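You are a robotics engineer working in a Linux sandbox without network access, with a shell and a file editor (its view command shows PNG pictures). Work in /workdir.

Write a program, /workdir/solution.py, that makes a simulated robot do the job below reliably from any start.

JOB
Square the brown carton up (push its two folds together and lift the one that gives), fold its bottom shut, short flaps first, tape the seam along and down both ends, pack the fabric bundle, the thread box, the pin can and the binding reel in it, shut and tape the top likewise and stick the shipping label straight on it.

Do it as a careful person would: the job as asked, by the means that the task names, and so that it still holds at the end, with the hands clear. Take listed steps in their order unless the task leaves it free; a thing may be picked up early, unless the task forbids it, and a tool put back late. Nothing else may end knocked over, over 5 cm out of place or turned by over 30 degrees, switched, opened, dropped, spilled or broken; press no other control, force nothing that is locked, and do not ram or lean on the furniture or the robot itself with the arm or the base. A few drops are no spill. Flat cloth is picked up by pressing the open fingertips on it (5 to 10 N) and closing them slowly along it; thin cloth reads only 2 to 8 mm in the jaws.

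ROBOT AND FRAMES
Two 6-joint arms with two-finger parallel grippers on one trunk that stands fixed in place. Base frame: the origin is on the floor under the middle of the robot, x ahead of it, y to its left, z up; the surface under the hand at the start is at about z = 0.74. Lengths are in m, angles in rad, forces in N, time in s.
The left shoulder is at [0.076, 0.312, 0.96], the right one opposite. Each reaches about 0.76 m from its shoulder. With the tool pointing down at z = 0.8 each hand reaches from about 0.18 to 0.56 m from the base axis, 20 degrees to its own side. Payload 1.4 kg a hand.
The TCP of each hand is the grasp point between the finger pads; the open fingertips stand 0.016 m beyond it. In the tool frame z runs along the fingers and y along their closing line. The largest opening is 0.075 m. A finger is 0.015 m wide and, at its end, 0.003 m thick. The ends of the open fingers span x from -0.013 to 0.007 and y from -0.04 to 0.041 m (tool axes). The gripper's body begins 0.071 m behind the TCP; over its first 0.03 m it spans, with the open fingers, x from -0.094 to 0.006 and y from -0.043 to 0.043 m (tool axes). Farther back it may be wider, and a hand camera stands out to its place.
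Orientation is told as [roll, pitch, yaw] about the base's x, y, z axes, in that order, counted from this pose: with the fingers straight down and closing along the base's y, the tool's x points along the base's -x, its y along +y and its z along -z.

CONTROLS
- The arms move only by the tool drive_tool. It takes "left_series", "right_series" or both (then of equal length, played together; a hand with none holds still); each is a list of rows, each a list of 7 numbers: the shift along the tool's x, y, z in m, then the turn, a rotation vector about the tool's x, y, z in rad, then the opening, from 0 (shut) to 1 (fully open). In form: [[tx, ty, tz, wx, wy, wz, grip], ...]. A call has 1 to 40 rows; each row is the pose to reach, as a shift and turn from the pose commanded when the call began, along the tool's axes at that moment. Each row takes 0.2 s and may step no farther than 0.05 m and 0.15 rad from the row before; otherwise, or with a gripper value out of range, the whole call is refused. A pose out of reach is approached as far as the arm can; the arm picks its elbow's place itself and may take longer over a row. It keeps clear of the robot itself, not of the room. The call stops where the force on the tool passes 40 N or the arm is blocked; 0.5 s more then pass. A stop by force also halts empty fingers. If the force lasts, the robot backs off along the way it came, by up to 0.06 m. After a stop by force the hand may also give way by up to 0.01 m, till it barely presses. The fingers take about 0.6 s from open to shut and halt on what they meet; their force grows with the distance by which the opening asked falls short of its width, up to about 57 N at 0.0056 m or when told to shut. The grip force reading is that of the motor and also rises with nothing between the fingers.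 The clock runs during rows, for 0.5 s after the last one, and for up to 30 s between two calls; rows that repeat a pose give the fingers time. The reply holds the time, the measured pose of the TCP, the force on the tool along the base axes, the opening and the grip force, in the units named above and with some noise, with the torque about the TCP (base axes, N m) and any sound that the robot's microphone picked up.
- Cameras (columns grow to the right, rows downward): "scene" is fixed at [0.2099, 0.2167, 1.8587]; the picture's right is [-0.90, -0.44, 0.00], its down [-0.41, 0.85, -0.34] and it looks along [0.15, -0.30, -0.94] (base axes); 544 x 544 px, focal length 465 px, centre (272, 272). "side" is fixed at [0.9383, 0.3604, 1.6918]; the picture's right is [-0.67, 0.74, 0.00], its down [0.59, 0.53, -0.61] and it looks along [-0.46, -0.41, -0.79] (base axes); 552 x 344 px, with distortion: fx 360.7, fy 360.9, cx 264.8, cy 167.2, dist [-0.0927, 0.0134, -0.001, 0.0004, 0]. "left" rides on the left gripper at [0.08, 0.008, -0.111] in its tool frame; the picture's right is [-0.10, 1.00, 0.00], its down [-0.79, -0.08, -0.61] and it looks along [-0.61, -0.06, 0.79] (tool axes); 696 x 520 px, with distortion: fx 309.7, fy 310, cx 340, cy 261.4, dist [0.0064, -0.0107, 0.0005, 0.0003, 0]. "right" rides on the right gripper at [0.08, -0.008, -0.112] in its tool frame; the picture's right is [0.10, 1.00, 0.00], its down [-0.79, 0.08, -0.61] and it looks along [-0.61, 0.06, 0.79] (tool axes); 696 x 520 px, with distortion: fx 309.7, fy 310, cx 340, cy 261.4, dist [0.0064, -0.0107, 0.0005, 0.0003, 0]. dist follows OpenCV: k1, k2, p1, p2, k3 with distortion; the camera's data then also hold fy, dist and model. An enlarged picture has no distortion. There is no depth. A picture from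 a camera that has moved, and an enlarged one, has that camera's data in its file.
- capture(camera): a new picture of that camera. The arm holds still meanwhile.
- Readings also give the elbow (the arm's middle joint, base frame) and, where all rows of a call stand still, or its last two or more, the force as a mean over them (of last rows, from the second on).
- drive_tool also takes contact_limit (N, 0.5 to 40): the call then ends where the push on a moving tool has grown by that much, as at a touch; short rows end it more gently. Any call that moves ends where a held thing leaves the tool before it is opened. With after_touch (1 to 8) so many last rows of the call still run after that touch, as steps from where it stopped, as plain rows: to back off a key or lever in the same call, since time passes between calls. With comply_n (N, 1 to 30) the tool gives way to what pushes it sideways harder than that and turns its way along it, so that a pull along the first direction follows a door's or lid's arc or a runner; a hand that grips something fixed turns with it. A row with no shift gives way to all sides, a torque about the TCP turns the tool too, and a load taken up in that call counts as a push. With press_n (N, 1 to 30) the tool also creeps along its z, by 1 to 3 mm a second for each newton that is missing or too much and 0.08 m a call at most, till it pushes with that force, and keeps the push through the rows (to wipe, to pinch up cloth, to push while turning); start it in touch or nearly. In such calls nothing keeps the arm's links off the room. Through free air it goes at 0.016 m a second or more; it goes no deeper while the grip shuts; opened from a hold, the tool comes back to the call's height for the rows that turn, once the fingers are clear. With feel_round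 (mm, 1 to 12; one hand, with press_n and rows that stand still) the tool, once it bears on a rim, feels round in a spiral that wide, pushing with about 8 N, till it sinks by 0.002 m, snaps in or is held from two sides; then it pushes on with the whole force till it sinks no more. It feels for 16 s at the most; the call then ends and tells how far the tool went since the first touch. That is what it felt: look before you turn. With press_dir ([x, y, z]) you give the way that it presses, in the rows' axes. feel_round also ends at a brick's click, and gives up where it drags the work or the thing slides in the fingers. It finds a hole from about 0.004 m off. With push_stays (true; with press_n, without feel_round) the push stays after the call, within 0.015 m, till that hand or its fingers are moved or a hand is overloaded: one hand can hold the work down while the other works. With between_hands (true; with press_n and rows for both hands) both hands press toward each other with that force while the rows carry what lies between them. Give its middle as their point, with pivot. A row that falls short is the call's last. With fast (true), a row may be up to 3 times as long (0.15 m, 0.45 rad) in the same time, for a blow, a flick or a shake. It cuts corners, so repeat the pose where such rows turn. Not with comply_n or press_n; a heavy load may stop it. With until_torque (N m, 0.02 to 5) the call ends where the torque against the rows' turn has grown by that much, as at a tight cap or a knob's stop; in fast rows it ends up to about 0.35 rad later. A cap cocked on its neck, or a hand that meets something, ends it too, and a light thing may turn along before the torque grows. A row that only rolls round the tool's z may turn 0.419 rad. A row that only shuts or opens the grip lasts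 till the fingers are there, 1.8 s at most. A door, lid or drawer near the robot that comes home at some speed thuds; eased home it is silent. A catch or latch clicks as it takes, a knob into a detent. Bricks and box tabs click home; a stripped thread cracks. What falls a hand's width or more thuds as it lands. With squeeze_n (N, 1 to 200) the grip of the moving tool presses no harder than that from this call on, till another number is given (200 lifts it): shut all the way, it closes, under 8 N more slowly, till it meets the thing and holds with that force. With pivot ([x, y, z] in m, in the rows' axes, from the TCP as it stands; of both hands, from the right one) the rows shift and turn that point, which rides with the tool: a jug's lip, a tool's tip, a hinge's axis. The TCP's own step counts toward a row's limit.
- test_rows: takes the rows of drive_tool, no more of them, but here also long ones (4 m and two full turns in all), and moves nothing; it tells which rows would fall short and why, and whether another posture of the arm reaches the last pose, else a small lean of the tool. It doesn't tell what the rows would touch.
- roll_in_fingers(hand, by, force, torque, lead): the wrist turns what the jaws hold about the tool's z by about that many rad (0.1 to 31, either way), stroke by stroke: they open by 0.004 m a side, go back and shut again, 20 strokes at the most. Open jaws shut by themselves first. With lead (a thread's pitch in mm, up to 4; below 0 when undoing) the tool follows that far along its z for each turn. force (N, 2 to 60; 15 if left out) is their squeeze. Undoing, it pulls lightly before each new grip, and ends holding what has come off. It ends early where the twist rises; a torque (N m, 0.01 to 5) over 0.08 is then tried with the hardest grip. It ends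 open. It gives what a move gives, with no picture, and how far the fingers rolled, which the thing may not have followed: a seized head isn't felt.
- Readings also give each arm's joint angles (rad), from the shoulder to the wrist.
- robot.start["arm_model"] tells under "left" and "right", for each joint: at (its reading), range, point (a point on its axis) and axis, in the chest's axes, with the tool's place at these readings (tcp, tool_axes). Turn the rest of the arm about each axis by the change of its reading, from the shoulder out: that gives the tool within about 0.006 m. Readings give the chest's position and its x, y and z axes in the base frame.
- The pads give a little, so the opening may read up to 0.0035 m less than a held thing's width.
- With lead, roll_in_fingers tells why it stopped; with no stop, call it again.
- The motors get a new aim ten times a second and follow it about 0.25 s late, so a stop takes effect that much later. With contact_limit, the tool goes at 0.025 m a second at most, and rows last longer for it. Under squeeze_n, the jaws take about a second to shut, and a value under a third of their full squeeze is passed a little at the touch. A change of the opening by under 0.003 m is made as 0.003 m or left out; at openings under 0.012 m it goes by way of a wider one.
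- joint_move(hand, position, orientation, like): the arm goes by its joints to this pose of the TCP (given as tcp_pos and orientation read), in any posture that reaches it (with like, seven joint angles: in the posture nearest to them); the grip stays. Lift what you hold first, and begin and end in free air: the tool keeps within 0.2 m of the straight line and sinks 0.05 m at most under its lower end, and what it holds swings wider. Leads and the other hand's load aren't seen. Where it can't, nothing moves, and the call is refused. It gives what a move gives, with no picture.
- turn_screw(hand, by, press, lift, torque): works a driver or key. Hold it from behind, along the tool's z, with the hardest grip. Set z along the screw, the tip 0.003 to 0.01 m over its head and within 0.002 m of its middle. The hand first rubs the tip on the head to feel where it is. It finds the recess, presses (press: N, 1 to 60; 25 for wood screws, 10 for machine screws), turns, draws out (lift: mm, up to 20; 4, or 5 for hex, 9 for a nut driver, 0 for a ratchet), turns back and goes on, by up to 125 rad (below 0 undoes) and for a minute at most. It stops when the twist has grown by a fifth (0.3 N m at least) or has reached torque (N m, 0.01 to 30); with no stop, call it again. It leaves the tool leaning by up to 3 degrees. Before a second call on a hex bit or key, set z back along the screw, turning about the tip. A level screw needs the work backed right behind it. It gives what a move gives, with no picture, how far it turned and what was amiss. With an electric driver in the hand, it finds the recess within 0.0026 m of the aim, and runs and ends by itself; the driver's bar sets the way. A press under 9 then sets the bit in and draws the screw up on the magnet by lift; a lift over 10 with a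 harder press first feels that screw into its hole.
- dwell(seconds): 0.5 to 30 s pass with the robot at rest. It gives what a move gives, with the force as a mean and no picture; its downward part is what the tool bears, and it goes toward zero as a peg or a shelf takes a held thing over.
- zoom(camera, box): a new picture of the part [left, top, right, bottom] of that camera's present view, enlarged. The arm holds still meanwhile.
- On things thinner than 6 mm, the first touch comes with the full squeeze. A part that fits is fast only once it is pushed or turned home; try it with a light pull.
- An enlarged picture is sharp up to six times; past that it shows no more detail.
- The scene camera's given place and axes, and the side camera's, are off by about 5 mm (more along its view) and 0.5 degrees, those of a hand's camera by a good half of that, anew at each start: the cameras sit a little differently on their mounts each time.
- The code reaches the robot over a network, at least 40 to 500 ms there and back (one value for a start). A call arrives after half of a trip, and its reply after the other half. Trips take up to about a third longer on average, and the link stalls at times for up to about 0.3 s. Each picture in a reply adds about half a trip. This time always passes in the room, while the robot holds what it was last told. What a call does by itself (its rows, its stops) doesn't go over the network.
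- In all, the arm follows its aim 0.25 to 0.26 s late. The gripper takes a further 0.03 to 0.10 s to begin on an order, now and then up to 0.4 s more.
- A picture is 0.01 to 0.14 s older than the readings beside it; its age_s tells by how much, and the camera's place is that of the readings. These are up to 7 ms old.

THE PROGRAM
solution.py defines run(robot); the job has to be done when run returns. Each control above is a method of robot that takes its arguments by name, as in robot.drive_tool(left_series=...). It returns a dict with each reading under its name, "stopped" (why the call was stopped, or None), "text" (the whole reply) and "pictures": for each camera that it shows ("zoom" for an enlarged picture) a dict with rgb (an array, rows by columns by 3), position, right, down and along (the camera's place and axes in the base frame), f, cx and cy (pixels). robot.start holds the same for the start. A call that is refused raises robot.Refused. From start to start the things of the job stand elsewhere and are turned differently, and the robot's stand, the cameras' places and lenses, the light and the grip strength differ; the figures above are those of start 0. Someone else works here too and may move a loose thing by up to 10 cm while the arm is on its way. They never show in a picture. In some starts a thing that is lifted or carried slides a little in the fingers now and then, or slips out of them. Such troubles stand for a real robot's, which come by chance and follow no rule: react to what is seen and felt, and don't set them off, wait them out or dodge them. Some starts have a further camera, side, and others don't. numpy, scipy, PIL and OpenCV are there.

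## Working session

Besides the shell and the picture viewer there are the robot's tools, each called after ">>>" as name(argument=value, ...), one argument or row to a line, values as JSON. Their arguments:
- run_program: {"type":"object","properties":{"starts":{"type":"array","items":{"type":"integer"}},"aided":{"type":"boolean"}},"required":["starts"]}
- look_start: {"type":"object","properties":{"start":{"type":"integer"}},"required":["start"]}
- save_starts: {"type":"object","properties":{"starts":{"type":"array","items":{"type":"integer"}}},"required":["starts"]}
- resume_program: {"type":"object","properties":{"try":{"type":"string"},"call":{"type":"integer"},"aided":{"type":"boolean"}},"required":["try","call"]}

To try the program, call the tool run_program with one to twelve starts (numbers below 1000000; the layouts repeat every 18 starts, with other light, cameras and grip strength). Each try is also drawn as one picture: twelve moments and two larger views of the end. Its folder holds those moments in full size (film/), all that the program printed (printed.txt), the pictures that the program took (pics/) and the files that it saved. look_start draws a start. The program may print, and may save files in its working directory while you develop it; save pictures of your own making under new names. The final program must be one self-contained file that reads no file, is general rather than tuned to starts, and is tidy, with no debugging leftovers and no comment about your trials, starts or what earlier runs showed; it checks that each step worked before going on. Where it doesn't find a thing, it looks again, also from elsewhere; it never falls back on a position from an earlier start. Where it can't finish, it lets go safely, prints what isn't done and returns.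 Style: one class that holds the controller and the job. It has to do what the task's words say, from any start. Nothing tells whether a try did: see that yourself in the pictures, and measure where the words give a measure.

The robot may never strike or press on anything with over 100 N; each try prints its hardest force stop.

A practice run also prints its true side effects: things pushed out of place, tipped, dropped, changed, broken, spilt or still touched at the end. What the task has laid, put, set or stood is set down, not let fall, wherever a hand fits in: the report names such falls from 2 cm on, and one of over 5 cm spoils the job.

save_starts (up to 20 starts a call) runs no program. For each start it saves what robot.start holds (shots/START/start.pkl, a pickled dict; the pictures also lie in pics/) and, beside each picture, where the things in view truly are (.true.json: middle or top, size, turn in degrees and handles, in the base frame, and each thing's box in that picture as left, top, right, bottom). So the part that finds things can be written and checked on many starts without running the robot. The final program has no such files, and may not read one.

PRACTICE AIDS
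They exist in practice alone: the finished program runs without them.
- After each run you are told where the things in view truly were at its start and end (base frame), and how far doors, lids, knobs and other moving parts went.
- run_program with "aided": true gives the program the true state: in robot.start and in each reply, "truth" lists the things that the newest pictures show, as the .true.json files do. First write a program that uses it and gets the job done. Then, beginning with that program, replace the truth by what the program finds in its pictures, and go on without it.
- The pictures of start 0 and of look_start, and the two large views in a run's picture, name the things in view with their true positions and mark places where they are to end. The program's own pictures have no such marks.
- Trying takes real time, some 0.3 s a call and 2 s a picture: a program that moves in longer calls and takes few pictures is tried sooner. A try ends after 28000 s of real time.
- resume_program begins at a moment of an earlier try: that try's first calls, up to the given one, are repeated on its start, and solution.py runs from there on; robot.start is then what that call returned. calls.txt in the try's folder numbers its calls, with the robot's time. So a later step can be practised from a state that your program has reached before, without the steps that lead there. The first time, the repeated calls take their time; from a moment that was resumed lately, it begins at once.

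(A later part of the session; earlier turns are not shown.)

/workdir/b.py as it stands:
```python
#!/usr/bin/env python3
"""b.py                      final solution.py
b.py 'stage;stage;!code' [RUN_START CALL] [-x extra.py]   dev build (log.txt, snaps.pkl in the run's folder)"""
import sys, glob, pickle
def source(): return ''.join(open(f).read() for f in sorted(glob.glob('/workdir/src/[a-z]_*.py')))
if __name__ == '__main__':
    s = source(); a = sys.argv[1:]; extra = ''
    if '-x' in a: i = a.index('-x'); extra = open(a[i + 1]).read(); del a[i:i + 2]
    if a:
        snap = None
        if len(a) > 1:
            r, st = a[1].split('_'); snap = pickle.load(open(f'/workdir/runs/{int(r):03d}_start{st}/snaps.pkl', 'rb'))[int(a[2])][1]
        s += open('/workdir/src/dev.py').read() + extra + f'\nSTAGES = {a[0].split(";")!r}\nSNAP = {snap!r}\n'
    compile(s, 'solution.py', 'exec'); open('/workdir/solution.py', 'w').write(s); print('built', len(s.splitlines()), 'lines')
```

```bash
cd /workdir && cat src/d_ctl.py
```

```text
def require(condition, complaint):
    if not condition:
        raise RuntimeError(complaint)


class Packer:
    """The controller of both arms, what it knows of the table, and the job."""

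    def __init__(self, robot):
        self.robot = robot
        self.readings = dict(robot.start)
        self.arm_error = {hand: np.zeros(12) for hand in SIDE}
        self.lag = {hand: np.zeros(6) for hand in SIDE}
        self.load = dict.fromkeys(SIDE)  # the name of what a hand carries, and the grasp on it
        self.way, self.sent, self.adrift = {}, {}, set()
        self.take_over()
        views = {camera: view_of(robot.start['pictures'][camera]) for camera in ('scene', *SIDE)}
        self.mount = {hand: on(inverse(self.pose(hand)), Pose(*views[hand][:2])) for hand in SIDE}
        self.whole, self.scene_error = views['scene'], np.zeros(6)
        self.sounds = ''
        self.things, self.last_seen, self.taken_from = {}, {}, {}
        self.carton = self.edge = self.room = self.zone = None
        self.bench = self.flat_spot = self.gun_spot = self.gun_home = None
        self.room_made = False

    # ------------------------------------------------------------ moving

    def call(self, control, **arguments):
        """Uses one of the robot's controls, and keeps the readings and sounds that come back."""
        reply = getattr(self.robot, control)(**arguments)
        self.readings.update(reply)
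        self.sounds += ''.join(line for line in reply.get('text', '').splitlines() if 'heard' in line)
        return reply

    def read_joints(self, hand):
        return np.delete(vec(*self.readings[hand + '_joint angles']), 2)

    def pose(self, hand):
        return truly(hand, self.read_joints(hand), self.arm_error[hand])

    def opening(self, hand):
        return self.readings[hand + '_opening']

    def arrived(self, hands, slack):
        """Whether these hands have come this near to their waypoints."""
        return all(norm(self.pose(hand).p - self.way[hand].p) < slack for hand in hands)

    def take_over(self):
        """Goes on from where the arms stand; their aims are not known exactly till they are anchored."""
        for hand in SIDE:
            q, grip = self.read_joints(hand), 0 if self.load[hand] else min(self.opening(hand) / JAWS, 1)
            self.way[hand] = Way(*self.pose(hand), grip)
            self.sent[hand] = np.append(q + self.deflection(hand, q, ZERO, ZERO), grip)
            self.adrift.add(hand)

    def deflection(self, hand, q, force, at):
        """How far the joints yield to this force and to the gun's weight."""
        pose, points, axes = chain(hand, q)
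        moments = np.cross(pose.p + pose.R @ at - points, force)
        if self.load[hand] and self.load[hand][0] == GUN:
            gun = on(pose, inverse(self.load[hand][1]))
            moments += np.cross(gun.p + gun.R @ vec(.05, .01, GUN_MIDDLE) - points, Z * GUN_WEIGHT)
        return (moments * axes).sum(1) / STIFFNESS

    def midway(self, hand, goal, share, by_joints):
        """The joint angles part of the way to a waypoint, and the aim that holds them there."""
        start, error = self.way[hand], self.arm_error[hand]
        if by_joints:
            pose = forward(hand, solve(hand, start) * (1 - share) + solve(hand, goal) * share)
        else:
            pose = between(start, goal, share)
        q = solve(hand, shifted(pose, -error[6:9] - pose.R @ error[9:]))
        force = start.force * (1 - share) + goal.force * share
        return q, q + self.deflection(hand, q, force, goal.at) - error[:6]

    def tcp(self, hand, aim):
        return on(forward(hand, aim[:6]), Pose(TIP_TO_TCP, np.eye(3)))

    def rows_needed(self, hand, aims, step):
        """Into how many rows a path must be cut so that none is longer than a step."""
        poses = [self.tcp(hand, aim) for aim in aims]
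        widest = max(max(norm(a.p - b.p) / step, norm(rotation_vector(a.R @ b.R.T)) / min(step * 8, .14))
                     for a, b in zip(poses, poses[1:]))
        return int(widest * (len(poses) - 1)) + 1

    def move(self, *stations, step=.02, by_joints=False, **options):
        """Takes the hands through stations, each a dict with a waypoint for every hand that moves."""
        aims = {hand: [self.sent[hand]] for hand in stations[0]}
        for hand, goal in itertools.chain(*[station.items() for station in stations]):
            nearest = forward(hand, np.clip(solve(hand, goal), LOWEST, HIGHEST))
            require(norm(nearest.p - goal.p) < .015, f'a pose is out of reach of the {hand} hand')
        for station in stations:
            count = max(self.rows_needed(hand, [self.midway(hand, goal, i / 6, by_joints)[1] for i in range(7)], step)
                        for hand, goal in station.items())
            for hand, goal in station.items():
                before, grip = self.midway(hand, goal, 0, False)[0], self.way[hand].grip
                goal = goal._replace(grip=grip) if goal.grip is None else goal
                for share in np.arange(1, count + 1) / count:
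                    q, aim = self.midway(hand, goal, share, by_joints)
                    self.lag[hand] = np.clip(self.lag[hand] + 2 * (q - before), -FRICTION_LAG, FRICTION_LAG)
                    aims[hand].append(np.append(np.clip(aim + self.lag[hand], LOWEST, HIGHEST),
                                                grip + (goal.grip - grip) * share))
                    before = q
                self.way[hand] = goal
        self.play(aims, options)

    def play(self, aims, options):
        """Sends lists of joint aims, each with a grip, as rows that are short enough."""
        rows = []
        for i in range(1, len(next(iter(aims.values())))):
            parts = max(self.rows_needed(hand, aim[i - 1:i + 1], .048) for hand, aim in aims.items())
            rows += [{hand: aim[i - 1] + (aim[i] - aim[i - 1]) * (k + 1) / parts for hand, aim in aims.items()}
                     for k in range(parts)]
        for first in range(0, len(rows), 40):
            series = {}
            for hand in aims:
                start = inverse(self.tcp(hand, self.sent[hand]))
                steps = [(on(start, self.tcp(hand, row[hand])), row[hand]) for row in rows[first:first + 40]]
                series[hand + '_series'] = [np.r_[pose.p, rotation_vector(pose.R), np.clip(aim[6], 0, 1)].tolist()
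                                            for pose, aim in steps]
                self.sent[hand] = steps[-1][1]
            if stopped := self.drive(**series, **options):
                self.take_over()
                break
        lost = [hand for hand, load in self.load.items() if f'({hand} hand): the held thing left' in (stopped or '')
                or (load and load[0] != LABEL and self.opening(hand) < .012)]
        for hand in lost:
            if self.load[hand] and self.load[hand][0] != LABEL:
                self.things[self.load[hand][0]] = lying(*self.pose(hand).p[:2], 0)
            self.load[hand] = None
        require(not lost, 'a thing has slipped out of the jaws')
        require(not stopped, f'a move was {stopped}')

    def drive(self, **arguments):
        """Plays rows, and tells what became of them unless they ran to their end."""
        try:
            reply = self.call('drive_tool', **arguments)
        except self.robot.Refused:
            return 'refused'
        short = {hand for hand in SIDE if f'{hand} hand out of reach' in reply['text']}
        self.adrift |= short
        behind = any(abs(self.read_joints(hand)[:3] - self.sent[hand][:3]).max() > .25 for hand in short)
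        return reply['stopped'] or ('cut short' if behind else None)

    def go(self, hand, *ways, **options):
        self.move(*[{hand: way} for way in ways], **options)

    def both(self, *makers, **options):
        """Moves both hands through the waypoints that each maker gives for a hand."""
        self.move(*[{hand: maker(hand) for hand in SIDE} for maker in makers], **options)

    def grip(self, hands, opening, newtons=200):
        self.move({hand: self.way[hand]._replace(grip=opening) for hand in hands}, squeeze_n=newtons)

    def posts(self, *skipped):
        """Cylinders that cover the trunk and all that is on the table."""
        posts = [TRUNK]
        posts += [posts_of(name, pose) for name, pose in self.things.items() if name not in skipped]
        if self.carton and 'carton' not in skipped:
            posts.append(carton_posts(self.carton))
        return np.vstack(posts)

    def balls(self, hand, q, grip):
        """Balls that cover an arm and its load."""
        balls = arm_balls(hand, q, grip)
        if not self.load[hand]:
            return balls
        name, grasp = self.load[hand]
        return np.vstack([balls, carried(on(forward(hand, q), inverse(grasp)), BALLS[name])])

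    def route(self, hand, goal, other_way):
        """Waypoints that lead a hand by its joints to a goal without touching anything."""
        start, posts = self.way[hand], self.posts()
        grip = max(start.grip, goal.grip or 0)
        other = self.balls(OTHER[hand], solve(OTHER[hand], other_way), 1)

        def room(q):
            balls = self.balls(hand, q, grip)
            return min((balls[:, 2] - balls[:, 3]).min() - TABLE, post_gap(balls, posts),
                       ball_gap(balls, other) - .02)

        ends = [(q, room(q)) for q in (solve(hand, start), solve(hand, goal))]

        def shortfall(vias):
            knots = [ends[0][0], *[solve(hand, via) for via in vias], ends[1][0]]
            path = np.vstack([np.linspace(a, b, int(abs(b - a).max() / .1) + 3) for a, b in zip(knots, knots[1:])])
            return max(min(.03, *[free - .004 + .08 * norm(q - end) for end, free in ends]) - room(q) for q in path)

        def lifted(way, up, back):
            return eased(hand, Way(way.p + Z * up - outward(hand, way.p) * back, way.R))

        middle = Way(*forward(hand, (ends[0][0] + ends[1][0]) / 2))
        choices = [[]] + [[lifted(way, up, back) for way in ways]
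                          for up, back in ((.04, 0), (.05, .05), (.1, .02), (.1, .1), (.16, .06), (.2, 0), (.22, .1))
                          for ways in ([goal], [start], [start, goal], [start, middle, goal])]
        tried = []
        for vias in choices:
            if not vias or margin(hand, *vias) > 0:
                tried.append((shortfall(vias), vias))
                if tried[-1][0] <= 0:
                    break
        lack, vias = min(tried, key=lambda pair: pair[0])
        require(lack < .022, f'there is no free way for the {hand} hand')
        return [*vias, goal]

    def travel(self, **goals):
        """Takes hands through free air to their goals."""
        routes = {hand: self.route(hand, goal, goals.get(OTHER[hand], self.way[OTHER[hand]]))
                  for hand, goal in goals.items()}
        self.move(*[{hand: route[min(i, len(route) - 1)] for hand, route in routes.items()}
                    for i in range(max(map(len, routes.values())))],
                  step=.03 if any(self.load[hand] for hand in goals) else .045, by_joints=True)
        for hand in goals:
            if hand in self.adrift or not self.arrived([hand], .012):
                self.anchor(hand)
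            require(self.arrived([hand], .03), f'the {hand} hand is held up')

    def anchor(self, hand):
        """Tells an arm its aim outright, since rows only add to the aim that it has."""
        tcp = self.tcp(hand, self.sent[hand])
        with contextlib.suppress(self.robot.Refused):
            self.call('joint_move', hand=hand, position=tcp.p.tolist(),
                      orientation=Rotation.from_matrix(tcp.R @ DOWN).as_euler('xyz').tolist(),
                      like=np.insert(self.sent[hand][:6], 2, 0).tolist())
            self.adrift.discard(hand)

    def park(self, *hands):
        """Takes hands out of the scene camera's view of the table."""
        away = {hand: parked(hand) for hand in hands or SIDE if norm(self.way[hand].p - parked(hand).p) > .001}
        if away:
            self.travel(**away)

    # ------------------------------------------------------------ seeing

    def zoom(self, *box):
        return self.call('zoom', camera='scene', box=[int(v) for v in box])['pictures']['zoom']

    def close_up(self, point, half):
        """The scene camera's enlarged view of what lies this far round a point."""
        size = vec(*self.whole.image.shape[1::-1])
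        reach = size / size.min() * min(half * self.whole.focal[0] / norm(self.whole.p - point), size.min() / 2)
        middle = np.clip(project(self.whole, point), reach, size - reach)
        return nudged(view_of(self.zoom(*(middle - reach), *(middle + reach))), self.scene_error)

    def overview(self):
        """The scene camera's whole view, put together from its enlarged quarters."""
        rows, columns = (n // 2 for n in self.whole.image.shape[:2])
        tiles = [[self.zoom(x, y, x + columns, y + rows) for x in (0, columns)] for y in (0, rows)]
        rgb = np.vstack([np.hstack([tile['rgb'] for tile in row]) for row in tiles])
        return nudged(view_of({**tiles[0][0], 'rgb': rgb}), self.scene_error)

    def hand_view(self, hand):
        view = view_of(self.call('capture', camera=hand)['pictures'][hand])
        return view._replace(**on(self.pose(hand), self.mount[hand])._asdict())

    def unhidden(self, view):
        """The mask of the pixels that no arm hides."""
        mask = np.ones(view.image.shape[:2], np.uint8)
        for hand in SIDE:
            balls = self.balls(hand, solve(hand, self.pose(hand)), self.opening(hand) / JAWS)
            depths = (balls[:, :3] - view.p) @ view.R[:, 2]
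            for pixel, depth, radius in zip(project(view, balls[:, :3]), depths, balls[:, 3]):
                if depth > .07:
                    cv2.circle(mask, tuple(map(int, pixel)), int((radius + .003) * view.focal[0] / depth) + 6, 0, -1)
        return mask

    def in_sight(self, posts):
        """Whether the scene camera's picture takes in these cylinders, with a little to spare."""
        rims = [posts[:, :3] + Z * TABLE + way * (posts[:, 3:] + .015) for way in (X, Y, -X, -Y)]
        pixels = project(self.whole, np.vstack(rims))
        return ((pixels > 0) & (pixels < self.whole.image.shape[1::-1])).all()

    def over_table(self, points):
        """How far points lie behind the table's edge."""
        return points[..., 0] - self.edge[0] - self.edge[1] * points[..., 1]

    def usable(self, view):
        """The mask of the pixels in which brown card can be told from what lies behind it."""
        pixels = np.dstack(np.indices(view.image.shape[:2])[::-1]).astype(float)
        return self.unhidden(view) * (self.over_table(ground(view, pixels, TABLE)) > .008)

    def viewpoints(self, hand, target, count):
        """Poses from which a hand's camera sees a target: the highest, and others as unlike as can be."""
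        posts, mount, found = self.posts(), self.mount[hand], []
        sight = mount.R @ unit(vec(0, -.25, 1))
        swing = bearing(outward(hand, target))
        for pitch, swerve, roll, distance in itertools.product(
                (0, -20, -40, -55), (-35, 0, 35), (-100, -50, 0, 50, 100), (.3, .38)):
            R = turn(Z, swing) @ turn(Y, pitch) @ turn(X, swerve) @ DOWN @ turn(Z, roll)
            way = Way(target - R @ (mount.p + sight * distance), R, 1)
            balls = hand_balls(way, 1)
            if (margin(hand, way) > .15 and (R @ sight)[2] < -.6 and way.p[0] > .27 and balls[:, 0].max() < .66
                    and balls[:, 2].min() > TABLE + .12 and post_gap(balls, posts) > .04):
                found.append((solve(hand, way) * vec(1, 1, 1, 1.5, 2, 1), way))
        chosen = sorted(found, key=lambda pair: -place(pair[1], mount.p)[2])[:1]
        while len(chosen) < min(count, len(found)):
            chosen.append(max(found, key=lambda pair: min(norm(pair[0] - q) for q, _ in chosen)))
        return [way for _, way in sorted(chosen, key=lambda pair: pair[0][5])]

    def note(self, name, view, middle, half):
        """Looks for a thing outside the carton, and keeps its pose if it is seen."""
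        if self.carton and self.carton.down == SHUT:
            outline = cv2.convexHull(np.int32(project(view, CORNERS @ panels(self.carton)).reshape(-1, 2)))
            view = view._replace(image=cv2.fillConvexPoly(view.image.copy(), outline, (0, 0, 0)))
        if pose := name in DRUMS and detect_fallen(name, view, middle, half):
            self.things[name], self.last_seen[name] = pose, None
        elif pose := detect(name, view, middle, half):
            self.things[name], self.last_seen[name] = pose, view
        return pose

    def fallen(self, name):
        """Whether a thing lies on its rim, so that no view of its top is kept."""
        return self.last_seen[name] is None

    def survey(self, names):
        """Finds things anywhere on the table, if need be with a hand's camera."""
        self.park()
        view = self.overview()
        for name in [name for name in names if not self.note(name, view, *WORKTOP)]:
            self.search(name)
        return view

    def search(self, name):
        """Looks for a thing with the hands' cameras, first where it last was."""
        for hand in sorted(SIDE, key=lambda hand: hand != HANDLER[name]):
            targets = [self.things[name].p] if name in self.things else []
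            for target in targets + [vec(x, y * SIDE[hand], TABLE) for y in (.5, .3, .1) for x in (.42, .58)]:
                for way in self.viewpoints(hand, target, 1):
                    self.travel(**{hand: way})
                    if self.note(name, self.hand_view(hand), target, vec(.28, .28)):
                        return self.park()
            self.park()
        raise RuntimeError(f'the {name} is nowhere to be seen')

    def find(self, name):
        """Where a thing is now."""
        before = self.things.get(name)
        if not (before and self.note(name, self.close_up(before.p, .2), before.p, vec(.2, .2))):
            self.survey([name])
        return self.things[name]

    def look_closely(self, hand, name):
        """Corrects a thing's place by the hand's camera, and tells by how much."""
        view, before = self.hand_view(hand), self.things[name]
        if self.fallen(name):
            require(now := self.note(name, view, before.p, vec(.08, .08)), f'the {name} has moved')
            self.things[name] = Pose(now.p, before.R)
            return norm(now.p - before.p)
        middle = place(before, GUN_HUB if name == GUN else Z * ITEMS[name][2])
        half = np.full(2, .042 if name == GUN else round(.4 * ITEMS[name][0], 3))
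        known = plan_of(self.last_seen[name], middle, half, middle[2])
        seen, usable = (plan_of(view._replace(image=image), middle, half + .024, middle[2]).image
                        for image in (view.image, self.unhidden(view)))
        score, shift = likeness(known.image, seen, usable > 0)
        require(score > .38, f'the {name} has moved')
        self.things[name], self.last_seen[name] = shifted(before, shift), shifted(self.last_seen[name], shift)
        return norm(shift)

    def find_carton(self, *guesses, anywhere=False):
        """The carton's pose, from the guess that comes nearest to what the cameras show."""
        def look(view, least, turns=range(-60, 61, 5), far=.2):
            nonlocal best
            tries = [changed(guess, 0, 0, yaw) for guess in guesses for yaw in turns]
            carton, fit = fit_carton(view, tries, self.usable(view), far)
            if fit > max(best, least):
                self.carton, self.last_seen['carton'], best = carton, view, fit

        best, expected = 0, guesses[0].p
        self.park()
        if not anywhere:
            look(self.close_up(expected, .28), FAIR_FIT, range(-12, 13, 6), .08)
        if best < GOOD_FIT:
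            look(self.close_up(expected, .4), FAIR_FIT)
        for hand in SIDE:
            if not best and (ways := self.viewpoints(hand, expected, 1)):
                self.travel(**{hand: ways[0]})
                look(self.hand_view(hand), GOOD_FIT)
                self.park()
        require(best, 'the carton does not look as it should')
        return self.carton

    def map_table(self):
        """Finds the things, the table's edge and the flat carton."""
        view = self.survey([*ITEMS, GUN, LABEL])
        self.edge = table_edge(plan_of(view, *WORKTOP, TABLE))
        middle = (self.things[GUN].p[1] + self.things[LABEL].p[1]) / 2
        self.find_carton(on_its_side(self.edge[0] + .15, middle, 0, 2), anywhere=True)

    def map_room(self):
        """Notes how much bare table lies round each spot; the hands' cameras show the table's ends."""
        plan = plan_of(self.overview(), *WORKTOP, TABLE)
        free = clear(plan.image)
        points = plan.corner + np.dstack(np.indices(free.shape)) / 1000
        ends = {hand: vec(.5, .5 * SIDE[hand], TABLE) for hand in SIDE}
        self.travel(**{hand: self.viewpoints(hand, end, 1)[0] for hand, end in ends.items()})
        for hand, end in ends.items():
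            free |= clear(plan_of(self.hand_view(hand), *WORKTOP, TABLE).image) & (norm(points - end[:2]) < .25)
        self.park()
        free, depth = free.astype(np.uint8), self.over_table(points)
        for x, y, _, radius in self.posts(LABEL):
            cv2.circle(free, tuple(map(int, (vec(x, y) - plan.corner)[::-1] * 1000)), int(radius * 1000) + 30, 1, -1)
        free = (cv2.morphologyEx(free, cv2.MORPH_CLOSE, disc(9)) * (depth < .03) | free) * (depth > 0) * (depth < .45)
        self.room = Plan(plan.corner, cv2.distanceTransform(free, cv2.DIST_L2, 3) / 1000)

    def sighting(self, view, reaches):
        """The flat carton's outline in a view whose pose is only roughly known, or None."""
        def shape(x):
            return blocks_on(on(view, inverse(nudged(view, x))), blocks)

        blocks = panels(self.carton)
        usable = cv2.morphologyEx(bare(view.image).astype(np.uint8), cv2.MORPH_DILATE, disc(5))
        x, match = fit_outline(view, shape, vec(.02, .02, .02, .08, .08, .08), *card_edges(view), usable, reaches)
        good = abs(misses(view, edge_points(shape(x)), match)) < 1.5
        likely = norm(x[:3]) < max(.05, .15 * norm(view.p - self.carton.p)) and norm(x[3:]) < .26
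        sound = likely and good.sum() > max(40, .7 * len(good))
        return [part[good] for part in match] if sound else None

    def calibrate(self):
        """Finds the joints' offsets and the cameras' errors from views of the flat carton."""
        sights = []
        for hand in SIDE:
            for way in self.viewpoints(hand, self.carton.p, 8):
                self.travel(**{hand: way})
                sights.append((hand, self.read_joints(hand), self.hand_view(hand)))
            self.park()
        before = self.carton
        require(norm(self.find_carton(before).p - before.p) < .003, 'the carton has moved')
        sights = [(*sight, self.sighting(sight[2], (36, 24, 14, 7, 3, 3))) for sight in sights]
        sights = [sight for sight in sights if sight[3]]
        scene = self.close_up(self.carton.p, .25)
        scene_match = self.sighting(scene, (6, 3, 3))
        require(scene_match and all(sum(s[0] == hand for s in sights) > 3 for hand in SIDE),
                'the cameras do not show the flat carton well')
        lens = vec(.002, .002, .004, .005, .005, .005)
        arm = np.r_[np.radians([.7, 1, 1.2, 2, 1.7, 3]), [.005] * 3, [.004] * 3, lens]
        spread = np.r_[.1, .1, 20, lens * 2, arm, arm]
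        own = {hand: [view._replace(**self.mount[hand]._asdict()) for h, _, view, _ in sights if h == hand]
               for hand in SIDE}
        tips = {hand: fingertips(views, project(views[0], OPEN_TIPS)) for hand, views in own.items()}

        def errors(x):
            arms = dict(zip(SIDE, np.split(x[9:], 2)))
            points = edge_points(panels(changed(self.carton, *x[:3])))
            pixels = [misses(nudged(scene, x[3:9]), points, scene_match) / 3]
            cameras = {hand: nudged(own[hand][0], arms[hand][12:]) for hand in SIDE}
            pixels += [misses(on(truly(hand, q, arms[hand]), cameras[hand]), points, match) / 3
                       for hand, q, _, match in sights]
            pixels += [(project(cameras[hand], OPEN_TIPS) - tips[hand]).ravel() for hand in SIDE]
            return np.r_[np.concatenate(pixels), x / spread]

        x = least_squares(errors, np.zeros(len(spread)), x_scale=spread, max_nfev=20).x
        self.scene_error = x[3:9]
        for hand, error in zip(SIDE, np.split(x[9:], 2)):
            self.arm_error[hand], self.mount[hand] = error[:12], nudged(self.mount[hand], error[12:])
```

```bash
cd /workdir && export OMP_NUM_THREADS=1 && python3 b.py && python3 lint.py && diff final_100.py solution.py | head -330
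```

```text
built 2193 lines
no doc: ['__init__', 'read_joints', 'pose', 'opening', 'tcp', 'go', 'grip', 'zoom', 'hand_view', 'holds_card', 'hold_card', 'pinch_long_flap', 'release_long_flap', 'stand_on_bottom', 'label_spot', 'gun_is_home']
no doc: ['vec', 'norm', 'unit', 'sin', 'cos', 'bearing', 'rotation', 'rotation_vector', 'turn', 'place', 'inverse', 'shifted', 'between', 'base', 'forward', 'ball_gap', 'level_gap', 'upright', 'sheared', 'on_edge', 'carton_posts', 'table_colour', 'view_of', 'project', 'sample', 'plan_of', 'brownness', 'disc', 'detect_item', 'silhouette', 'edge_points', 'parked', 'backed', 'above', 'short_push', 'long_push', 'item_grasps', 'require', 'run']
256c256,260
< GUN_HUB, HUB_RADIUS = vec(.06, .0267, .051), .036
---
> GUN_HUB, HUB_RADIUS, ROLL_RADIUS = vec(.06, .0267, .051), .036, .054
> GUN_NOSE, HANDLE_END = vec(.179, 0, 0), vec(-.09, 0, GUN_MIDDLE)
> # How the gun can come to rest: on its plate, on its hub, or on either edge.
> GUN_RESTS = [Pose(Z * height, turn(Y, -slope) @ turn(X, roll))
>              for roll, slope, height in ((0, 0, 0), (180, 0, .058), (90, 6, .024), (-90, 22, .057))]
296,297c300,301
< def upright(carton):
<     return carton.R[2, 2] > .5
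---
> def upright(pose):
>     return pose.R[2, 2] > .5
350a355,373
> def posts_of(name, pose):
>     """Cylinders that cover a thing, even if it has tumbled."""
>     if upright(pose):
>         return carried(pose, POSTS[name])
>     balls = carried(pose, BALLS[name])
>     return balls + np.outer(balls[:, 3], (0, 0, 1, 0))
> 
> 
> def on_edge(gun):
>     return abs(gun.R[2, 2]) < .5
> 
> 
> def top_of(name, pose):
>     """The spot of a thing, in its own frame, on which a fingertip presses to move it."""
>     if name == GUN:
>         return GUN_ROLL + pose.R[2] * (ROLL_RADIUS if on_edge(pose) else GUN_MIDDLE)
>     return Z * ITEMS[name][2]
> 
> 
449c472
< def patches(plan, mask, bridge=3):
---
> def patches(plan, mask, bridge=3, farthest=FARTHEST):
459c482
<             if pose.p[0] < FARTHEST:
---
>             if pose.p[0] < farthest:
531a555,595
> def gun_colours(image):
>     """Two masks: of the gun's red, and of its tape's orange."""
>     r, g, b, _ = shares(image)
>     return np.dstack([(r - np.maximum(g, b) > .2) & (abs(g - b) < .08), (r - g > .14) & (g - b > .1)])
> 
> 
> def gun_pattern(view, gun):
>     """A plan round the gun in 2 mm cells: for each colour, 1 where it shows and -1 elsewhere on or by the gun."""
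>     def ring(radius):
>         return [GUN_HUB[:2] + vec(cos(angle), sin(angle)) * radius for angle in range(0, 360, 20)]
> 
>     red, orange, grey = (1, -1), (-1, 1), (-1, -1)
>     parts = [([(-.012, -.017), (-.012, .038), (.088, .038), (.171, -.035)], [0], grey),
>              (ring(HUB_RADIUS), [.003], red), (itertools.product((-.125, 0), (-.011, .011)), [.015, .043], red),
>              (ring(ROLL_RADIUS), [.003, .051], orange), ([(.107, .053), (.156, -.036)], [.003, .051], orange),
>              (ring(HUB_RADIUS), [.051], red)]
>     pattern = np.zeros((241, 241, 2), np.float32)
>     for outline, levels, colour in parts if place(inverse(gun), view.p)[2] > GUN_MIDDLE else parts[::-1]:
>         rays = np.array([place(gun, vec(x, y, z)) for x, y in outline for z in levels]) - view.p
>         points = view.p + rays * (TABLE + GUN_MIDDLE - view.p[2]) / rays[:, 2:] - gun.p
>         cv2.fillConvexPoly(pattern, cv2.convexHull(np.int32(points[:, 1::-1] * 500 + 120.5)), colour)
>     return np.where(pattern > 0, pattern, -cv2.dilate(abs(pattern), disc(11)))
> 
> 
> def detect_tumbled_gun(view, middle, half):
>     """The gun in whichever way it rests, tried along each red patch that may be its handle, or None."""
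>     whole, found = plan_of(view, middle, half, TABLE + GUN_MIDDLE), [(.5, None)]
>     for handle, (length, _) in patches(whole, gun_colours(whole.image)[..., 0], farthest=FARTHEST + .13):
>         if not .06 < length < .24:
>             continue
>         plan = plan_of(view, handle.p, vec(.36, .36), TABLE + GUN_MIDDLE)
>         colours = np.float32(gun_colours(plan.image))[::2, ::2]
>         for rest, end, yaw in itertools.product(GUN_RESTS, (0, 180), range(-24, 25, 3)):
>             gun = on(on(handle, lying(0, 0, end + yaw, 0)), shifted(rest, X * .06))
>             pattern = gun_pattern(view, gun) * np.float32([3, 1])  # the red handle tells the turn best
>             _, score, _, cell = cv2.minMaxLoc(cv2.matchTemplate(colours, pattern, cv2.TM_CCORR))
>             origin = vec(*(plan.corner + (vec(*cell[::-1]) + 120) / 500), gun.p[2])
>             found.append((score / pattern[pattern > 0].sum(), Pose(origin, gun.R)))
>     return max(found, key=lambda pair: pair[0])[1]
> 
> 
532a597
>     """The gun where it lies on its plate, or None."""
535,536c600
<         r, g, b, _ = shares(plan.image)
<         return patch_like(plan, (r - np.maximum(g, b) > .2) & (abs(g - b) < .08), size, slack=.018)
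---
>         return patch_like(plan, gun_colours(plan.image)[..., 0], size, slack=.018)
570c634
<         return detect_gun(view, middle, half)
---
>         return detect_gun(view, middle, half) or detect_tumbled_gun(view, middle, half + .1)
865c929
<     return Way(point + Z * .002, R, 0, force)
---
>     return eased(hand, Way(point + Z * .002, R, 0, force))
908a973,991
> def end_grasps():
>     """The jaws round the end of the gun's handle, from the side of its hub or of its plate."""
>     tools = [turn(X, side) @ gun_grasp(lean, camera_ahead).R for lean in (0, 15, -15, 30, -30, 45)
>              for side in (0, 180) for camera_ahead in (False, True) if camera_ahead or lean >= 0]
>     return [Way(HANDLE_END - R @ TIP_TO_TCP, R, 1) for R in tools]
> 
> 
> def reclining(spot, grasp):
>     """Waypoints that tilt the hanging gun on to its nose, and then lower its handle as it pivots in the jaws."""
>     def raised(angle, lean, weight):
>         R = turn(Y, -lean) @ np.column_stack([np.cross(Z, grasp.R[:, 1]), grasp.R[:, 1], -Z])
>         return on(spot, Way(GUN_NOSE + turn(Y, angle) @ (HANDLE_END - GUN_NOSE), R, 0, Z * weight))
> 
>     hanging = eased('right', shifted(raised(65, 0, GUN_WEIGHT), Z * .05))
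>     tilted = [raised(angle, 0, GUN_WEIGHT)._replace(R=turn(spot.R[:, 1], -36) @ hanging.R) for angle in (65, 52)]
>     lowered = [eased('right', raised(angle, 15, angle / 40)) for angle in (42, 28, 14, 0)]
>     return [shifted(way, -way.R @ TIP_TO_TCP) for way in (hanging, *tilted, *lowered)]
> 
> 
1095c1178
<         posts += [carried(pose, POSTS[name]) for name, pose in self.things.items() if name not in skipped]
---
>         posts += [posts_of(name, pose) for name, pose in self.things.items() if name not in skipped]
1484c1567
<     def drag(self, start, goal, spots):
---
>     def drag(self, start, goal, spots, press=4):
1494,1495c1577,1578
<         self.move(pads(0, 0, 0), pads(0, 0, 4), *[pads(share / 4, 0, 4, 2.2) for share in range(1, 5)],
<                   pads(1, 0, 4), step=.01)
---
>         self.move(pads(0, 0, 0), pads(0, 0, press), *[pads(share / 4, 0, press, .55 * press) for share in range(1, 5)],
>                   pads(1, 0, press), step=.01)
1498,1499c1581,1587
<     def pull_clear(self, name):
<         """Slides an item that lies too far out, or too near to something, to where it can be grasped."""
---
>     def pad_room(self, hand, *points):
>         """How far the arm falls short of getting a fingertip to these points past the carton, as a figure below 0."""
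>         ways, posts = [pad(hand, point) for point in points], carton_posts(self.carton)
>         return min(0, margin(hand, *ways), *[post_gap(arm_balls(hand, solve(hand, way), 0), posts) for way in ways])
> 
>     def pull_clear(self, name, grasps):
>         """Slides a thing that lies too far out, or too near to something, to where it can be grasped."""
1501,1502c1589,1591
<             path = np.vstack([carried(between(item, goal, share / 4), POSTS[name]) for share in range(1, 5)])
<             if level_gap(path, others) < leeway or self.room_round(path) < 0:
---
>             poses = [between(thing, goal, share / 4) for share in range(1, 5)]
>             path = [posts_of(name, pose) for pose in poses]
>             if level_gap(np.vstack(path), others) < leeway or self.room_round(path[-1]) < 0:
1504,1511c1593,1602
<             comfort = max(self.comfort(name, goal, grasp, others) for grasp in moving_grasps(name))
<             return max(comfort, -5) + .3 * (level_gap(path[-3:], self.zone) > .01) - 3 * norm(goal.p - item.p)
< 
<         item, others = self.things[name], self.posts(name, 'carton' if self.carton.skew < 3 else None)
<         leeway = min(level_gap(carried(item, POSTS[name]), others) - .003, .005)
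<         goal = max((on(item, lying(far * cos(angle), far * sin(angle), 0, 0))
<                     for far in (.04, .07, .1, .13) for angle in range(0, 360, 15)), key=merit)
<         self.drag(item, goal, {HANDLER[name]: Z * ITEMS[name][2]})
---
>             comfort = [max(-5, *[self.comfort(name, pose, grasp, others) for grasp in grasps]) for pose in poses[2:]]
>             return (np.mean(comfort) + 100 * self.pad_room(HANDLER[name], *[place(pose, top) for pose in poses])
>                     + .3 * (level_gap(path[-1], self.zone) > .01) - 3 * norm(goal.p - thing.p))
> 
>         thing, others = self.things[name], self.posts(name, 'carton' if self.carton.skew < 3 else None)
>         top, leeway = top_of(name, thing), min(level_gap(posts_of(name, thing), others) - .003, .005)
>         goal = max((shifted(thing, turn(Z, angle) @ X * far) for angle in range(0, 360, 15)
>                     for far in np.arange(.04, .3 if name == GUN else .14, .03)), key=merit)
>         require(merit(goal) > -np.inf, f'the {name} is hemmed in')
>         self.drag(thing, goal, {HANDLER[name]: top}, 10 if name == GUN else 4)
1514a1606,1665
>     def tip_gun(self):
>         """Pulls the gun off its edge by the top of its roll, on to its plate if there is room on that side."""
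>         def merit(side):
>             roll = vec(*(top + side * .08), ROLL_RADIUS)[None]
>             reach = self.pad_room('right', top + side * .1 - Z * .04)
>             return min(self.room_round(roll), level_gap(roll, self.posts(GUN)), reach)
> 
>         gun = self.things[GUN]
>         top = place(gun, top_of(GUN, gun))
>         side = max((-gun.R[:, 2], gun.R[:, 2]), key=merit)
>         self.drag(gun, shifted(gun, side * .1), {'right': top_of(GUN, gun)})
> 
>     def swing_gun(self, grasp):
>         """Lifts the gun by the end of its handle, so loosely that it hangs down, and lays it on its plate."""
>         def merit(spot):
>             passed = np.linspace(vec(*way.p, .06), vec(*place(spot, GUN_ROLL), .08), 5)
>             lies = carried(spot, POSTS[GUN])
>             free = min(self.room_round(lies), level_gap(np.vstack([lies, passed[1:]]), posts))
>             if free < 0 or self.comfort(GUN, spot, gun_grasp(15), posts) < .5:
>                 return -np.inf
>             ways = reclining(spot, grasp)
>             free = min(free, *[post_gap(hand_balls(step, 1), posts) for step in ways], .03)
>             slant = max(abs(step.R[2, 1]) for step in ways)
>             return 20 * (free + min(margin('right', *ways), 0)) - 2 * slant - norm(ways[0].p - way.p)
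> 
>         way, posts = on(self.things[GUN], grasp), self.posts(GUN)
>         spot = max((lying(x, y, yaw) for x in np.arange(.34, .6, .03) for y in np.arange(-.6, -.1, .04)
>                     for yaw in range(0, 360, 20)), key=merit)
>         require(merit(spot) > -1.5, 'there is no room to turn the tape gun over')
>         self.travel(right=shifted(way, Z * HOVER))
>         self.go('right', way, step=.012)
>         self.grip(['right'], 0, 10)
>         require(abs(self.opening('right') - HANDLE_WIDTH) < .006, 'the jaws have missed the tape gun')
>         self.things[GUN] = spot
>         ways = reclining(spot, grasp)
>         self.go('right', *[above('right', way, .3 * share)._replace(grip=0, force=Z * GUN_WEIGHT * share)
>                            for share in (.4, .7, 1)], step=.008)
>         self.go('right', ways[0], step=.015, by_joints=True)
>         self.grip(['right'], 0)
>         self.go('right', *ways[1:3], step=.008)
>         self.go('right', *ways[3:], step=.008, squeeze_n=10)
>         self.grip(['right'], .8)
>         self.go('right', above('right', self.way['right'], HOVER))
> 
>     def right_gun(self):
>         """Sees to it that the gun lies on its plate and within reach, wherever it may have tumbled."""
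>         for _ in range(6):
>             gun = self.find(GUN)
>             if upright(gun) and self.best_grasp(GUN, moving_grasps(GUN))[0] > -.5:
>                 return
>             comfort, grasp = self.best_grasp(GUN, end_grasps())
>             if on_edge(gun):
>                 self.tip_gun()
>             elif comfort < .3:
>                 self.pull_clear(GUN, end_grasps())
>             else:
>                 self.swing_gun(grasp)
>             self.find_carton(self.carton)
>         raise RuntimeError('the tape gun does not come to lie on its plate')
> 
1517c1668,1671
<         self.find(name)
---
>         if name == GUN:
>             self.right_gun()
>         else:
>             self.find(name)
1520c1674
<             return self.pull_clear(name)
---
>             return self.pull_clear(name, moving_grasps(name))
1568c1722
<             if level_gap(carried(self.things[name], POSTS[name]), self.kept_free(name)) < -slack:
---
>             if level_gap(posts_of(name, self.things[name]), self.kept_free(name)) < -slack:
1708c1862
<         way = long_pinch(self.carton, wall, 0)._replace(grip=.6)
---
>         way = long_pinch(self.carton, wall, self.carton.up[wall])._replace(grip=.6)
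1766a1921,1928
>     def bring_back(self):
>         """Takes the carton by its near flap to where the gun can follow the seam, if it has been pushed away."""
>         astray = norm((self.carton.p - self.bench.p)[:2]) > .04 or abs(heading(self.carton) - SEAM_YAW) > 8
>         if astray and self.carton.up != SHUT:
>             self.pinch_long_flap(NEAR)
>             self.carry_by_flap(NEAR, 47, SEAM_YAW)
>             self.release_long_flap(47)
> 
1835a1998,1999
>         self.right_gun()
>         self.bring_back()
1952c2116
<         return norm(off.p) < .025 and off.R[0, 0] > cos(12)
---
>         return upright(off) and norm(off.p) < .025 and off.R[0, 0] > cos(12)
1960a2125,2126
>             if max(map(comfort, moving_grasps(GUN))) < -.5:
>                 self.relocate(GUN)
```

```bash
cd /workdir && cp solution.py final_109.py && rm -rf src_109 && cp -r src src_109
```

```text
(no output)
```

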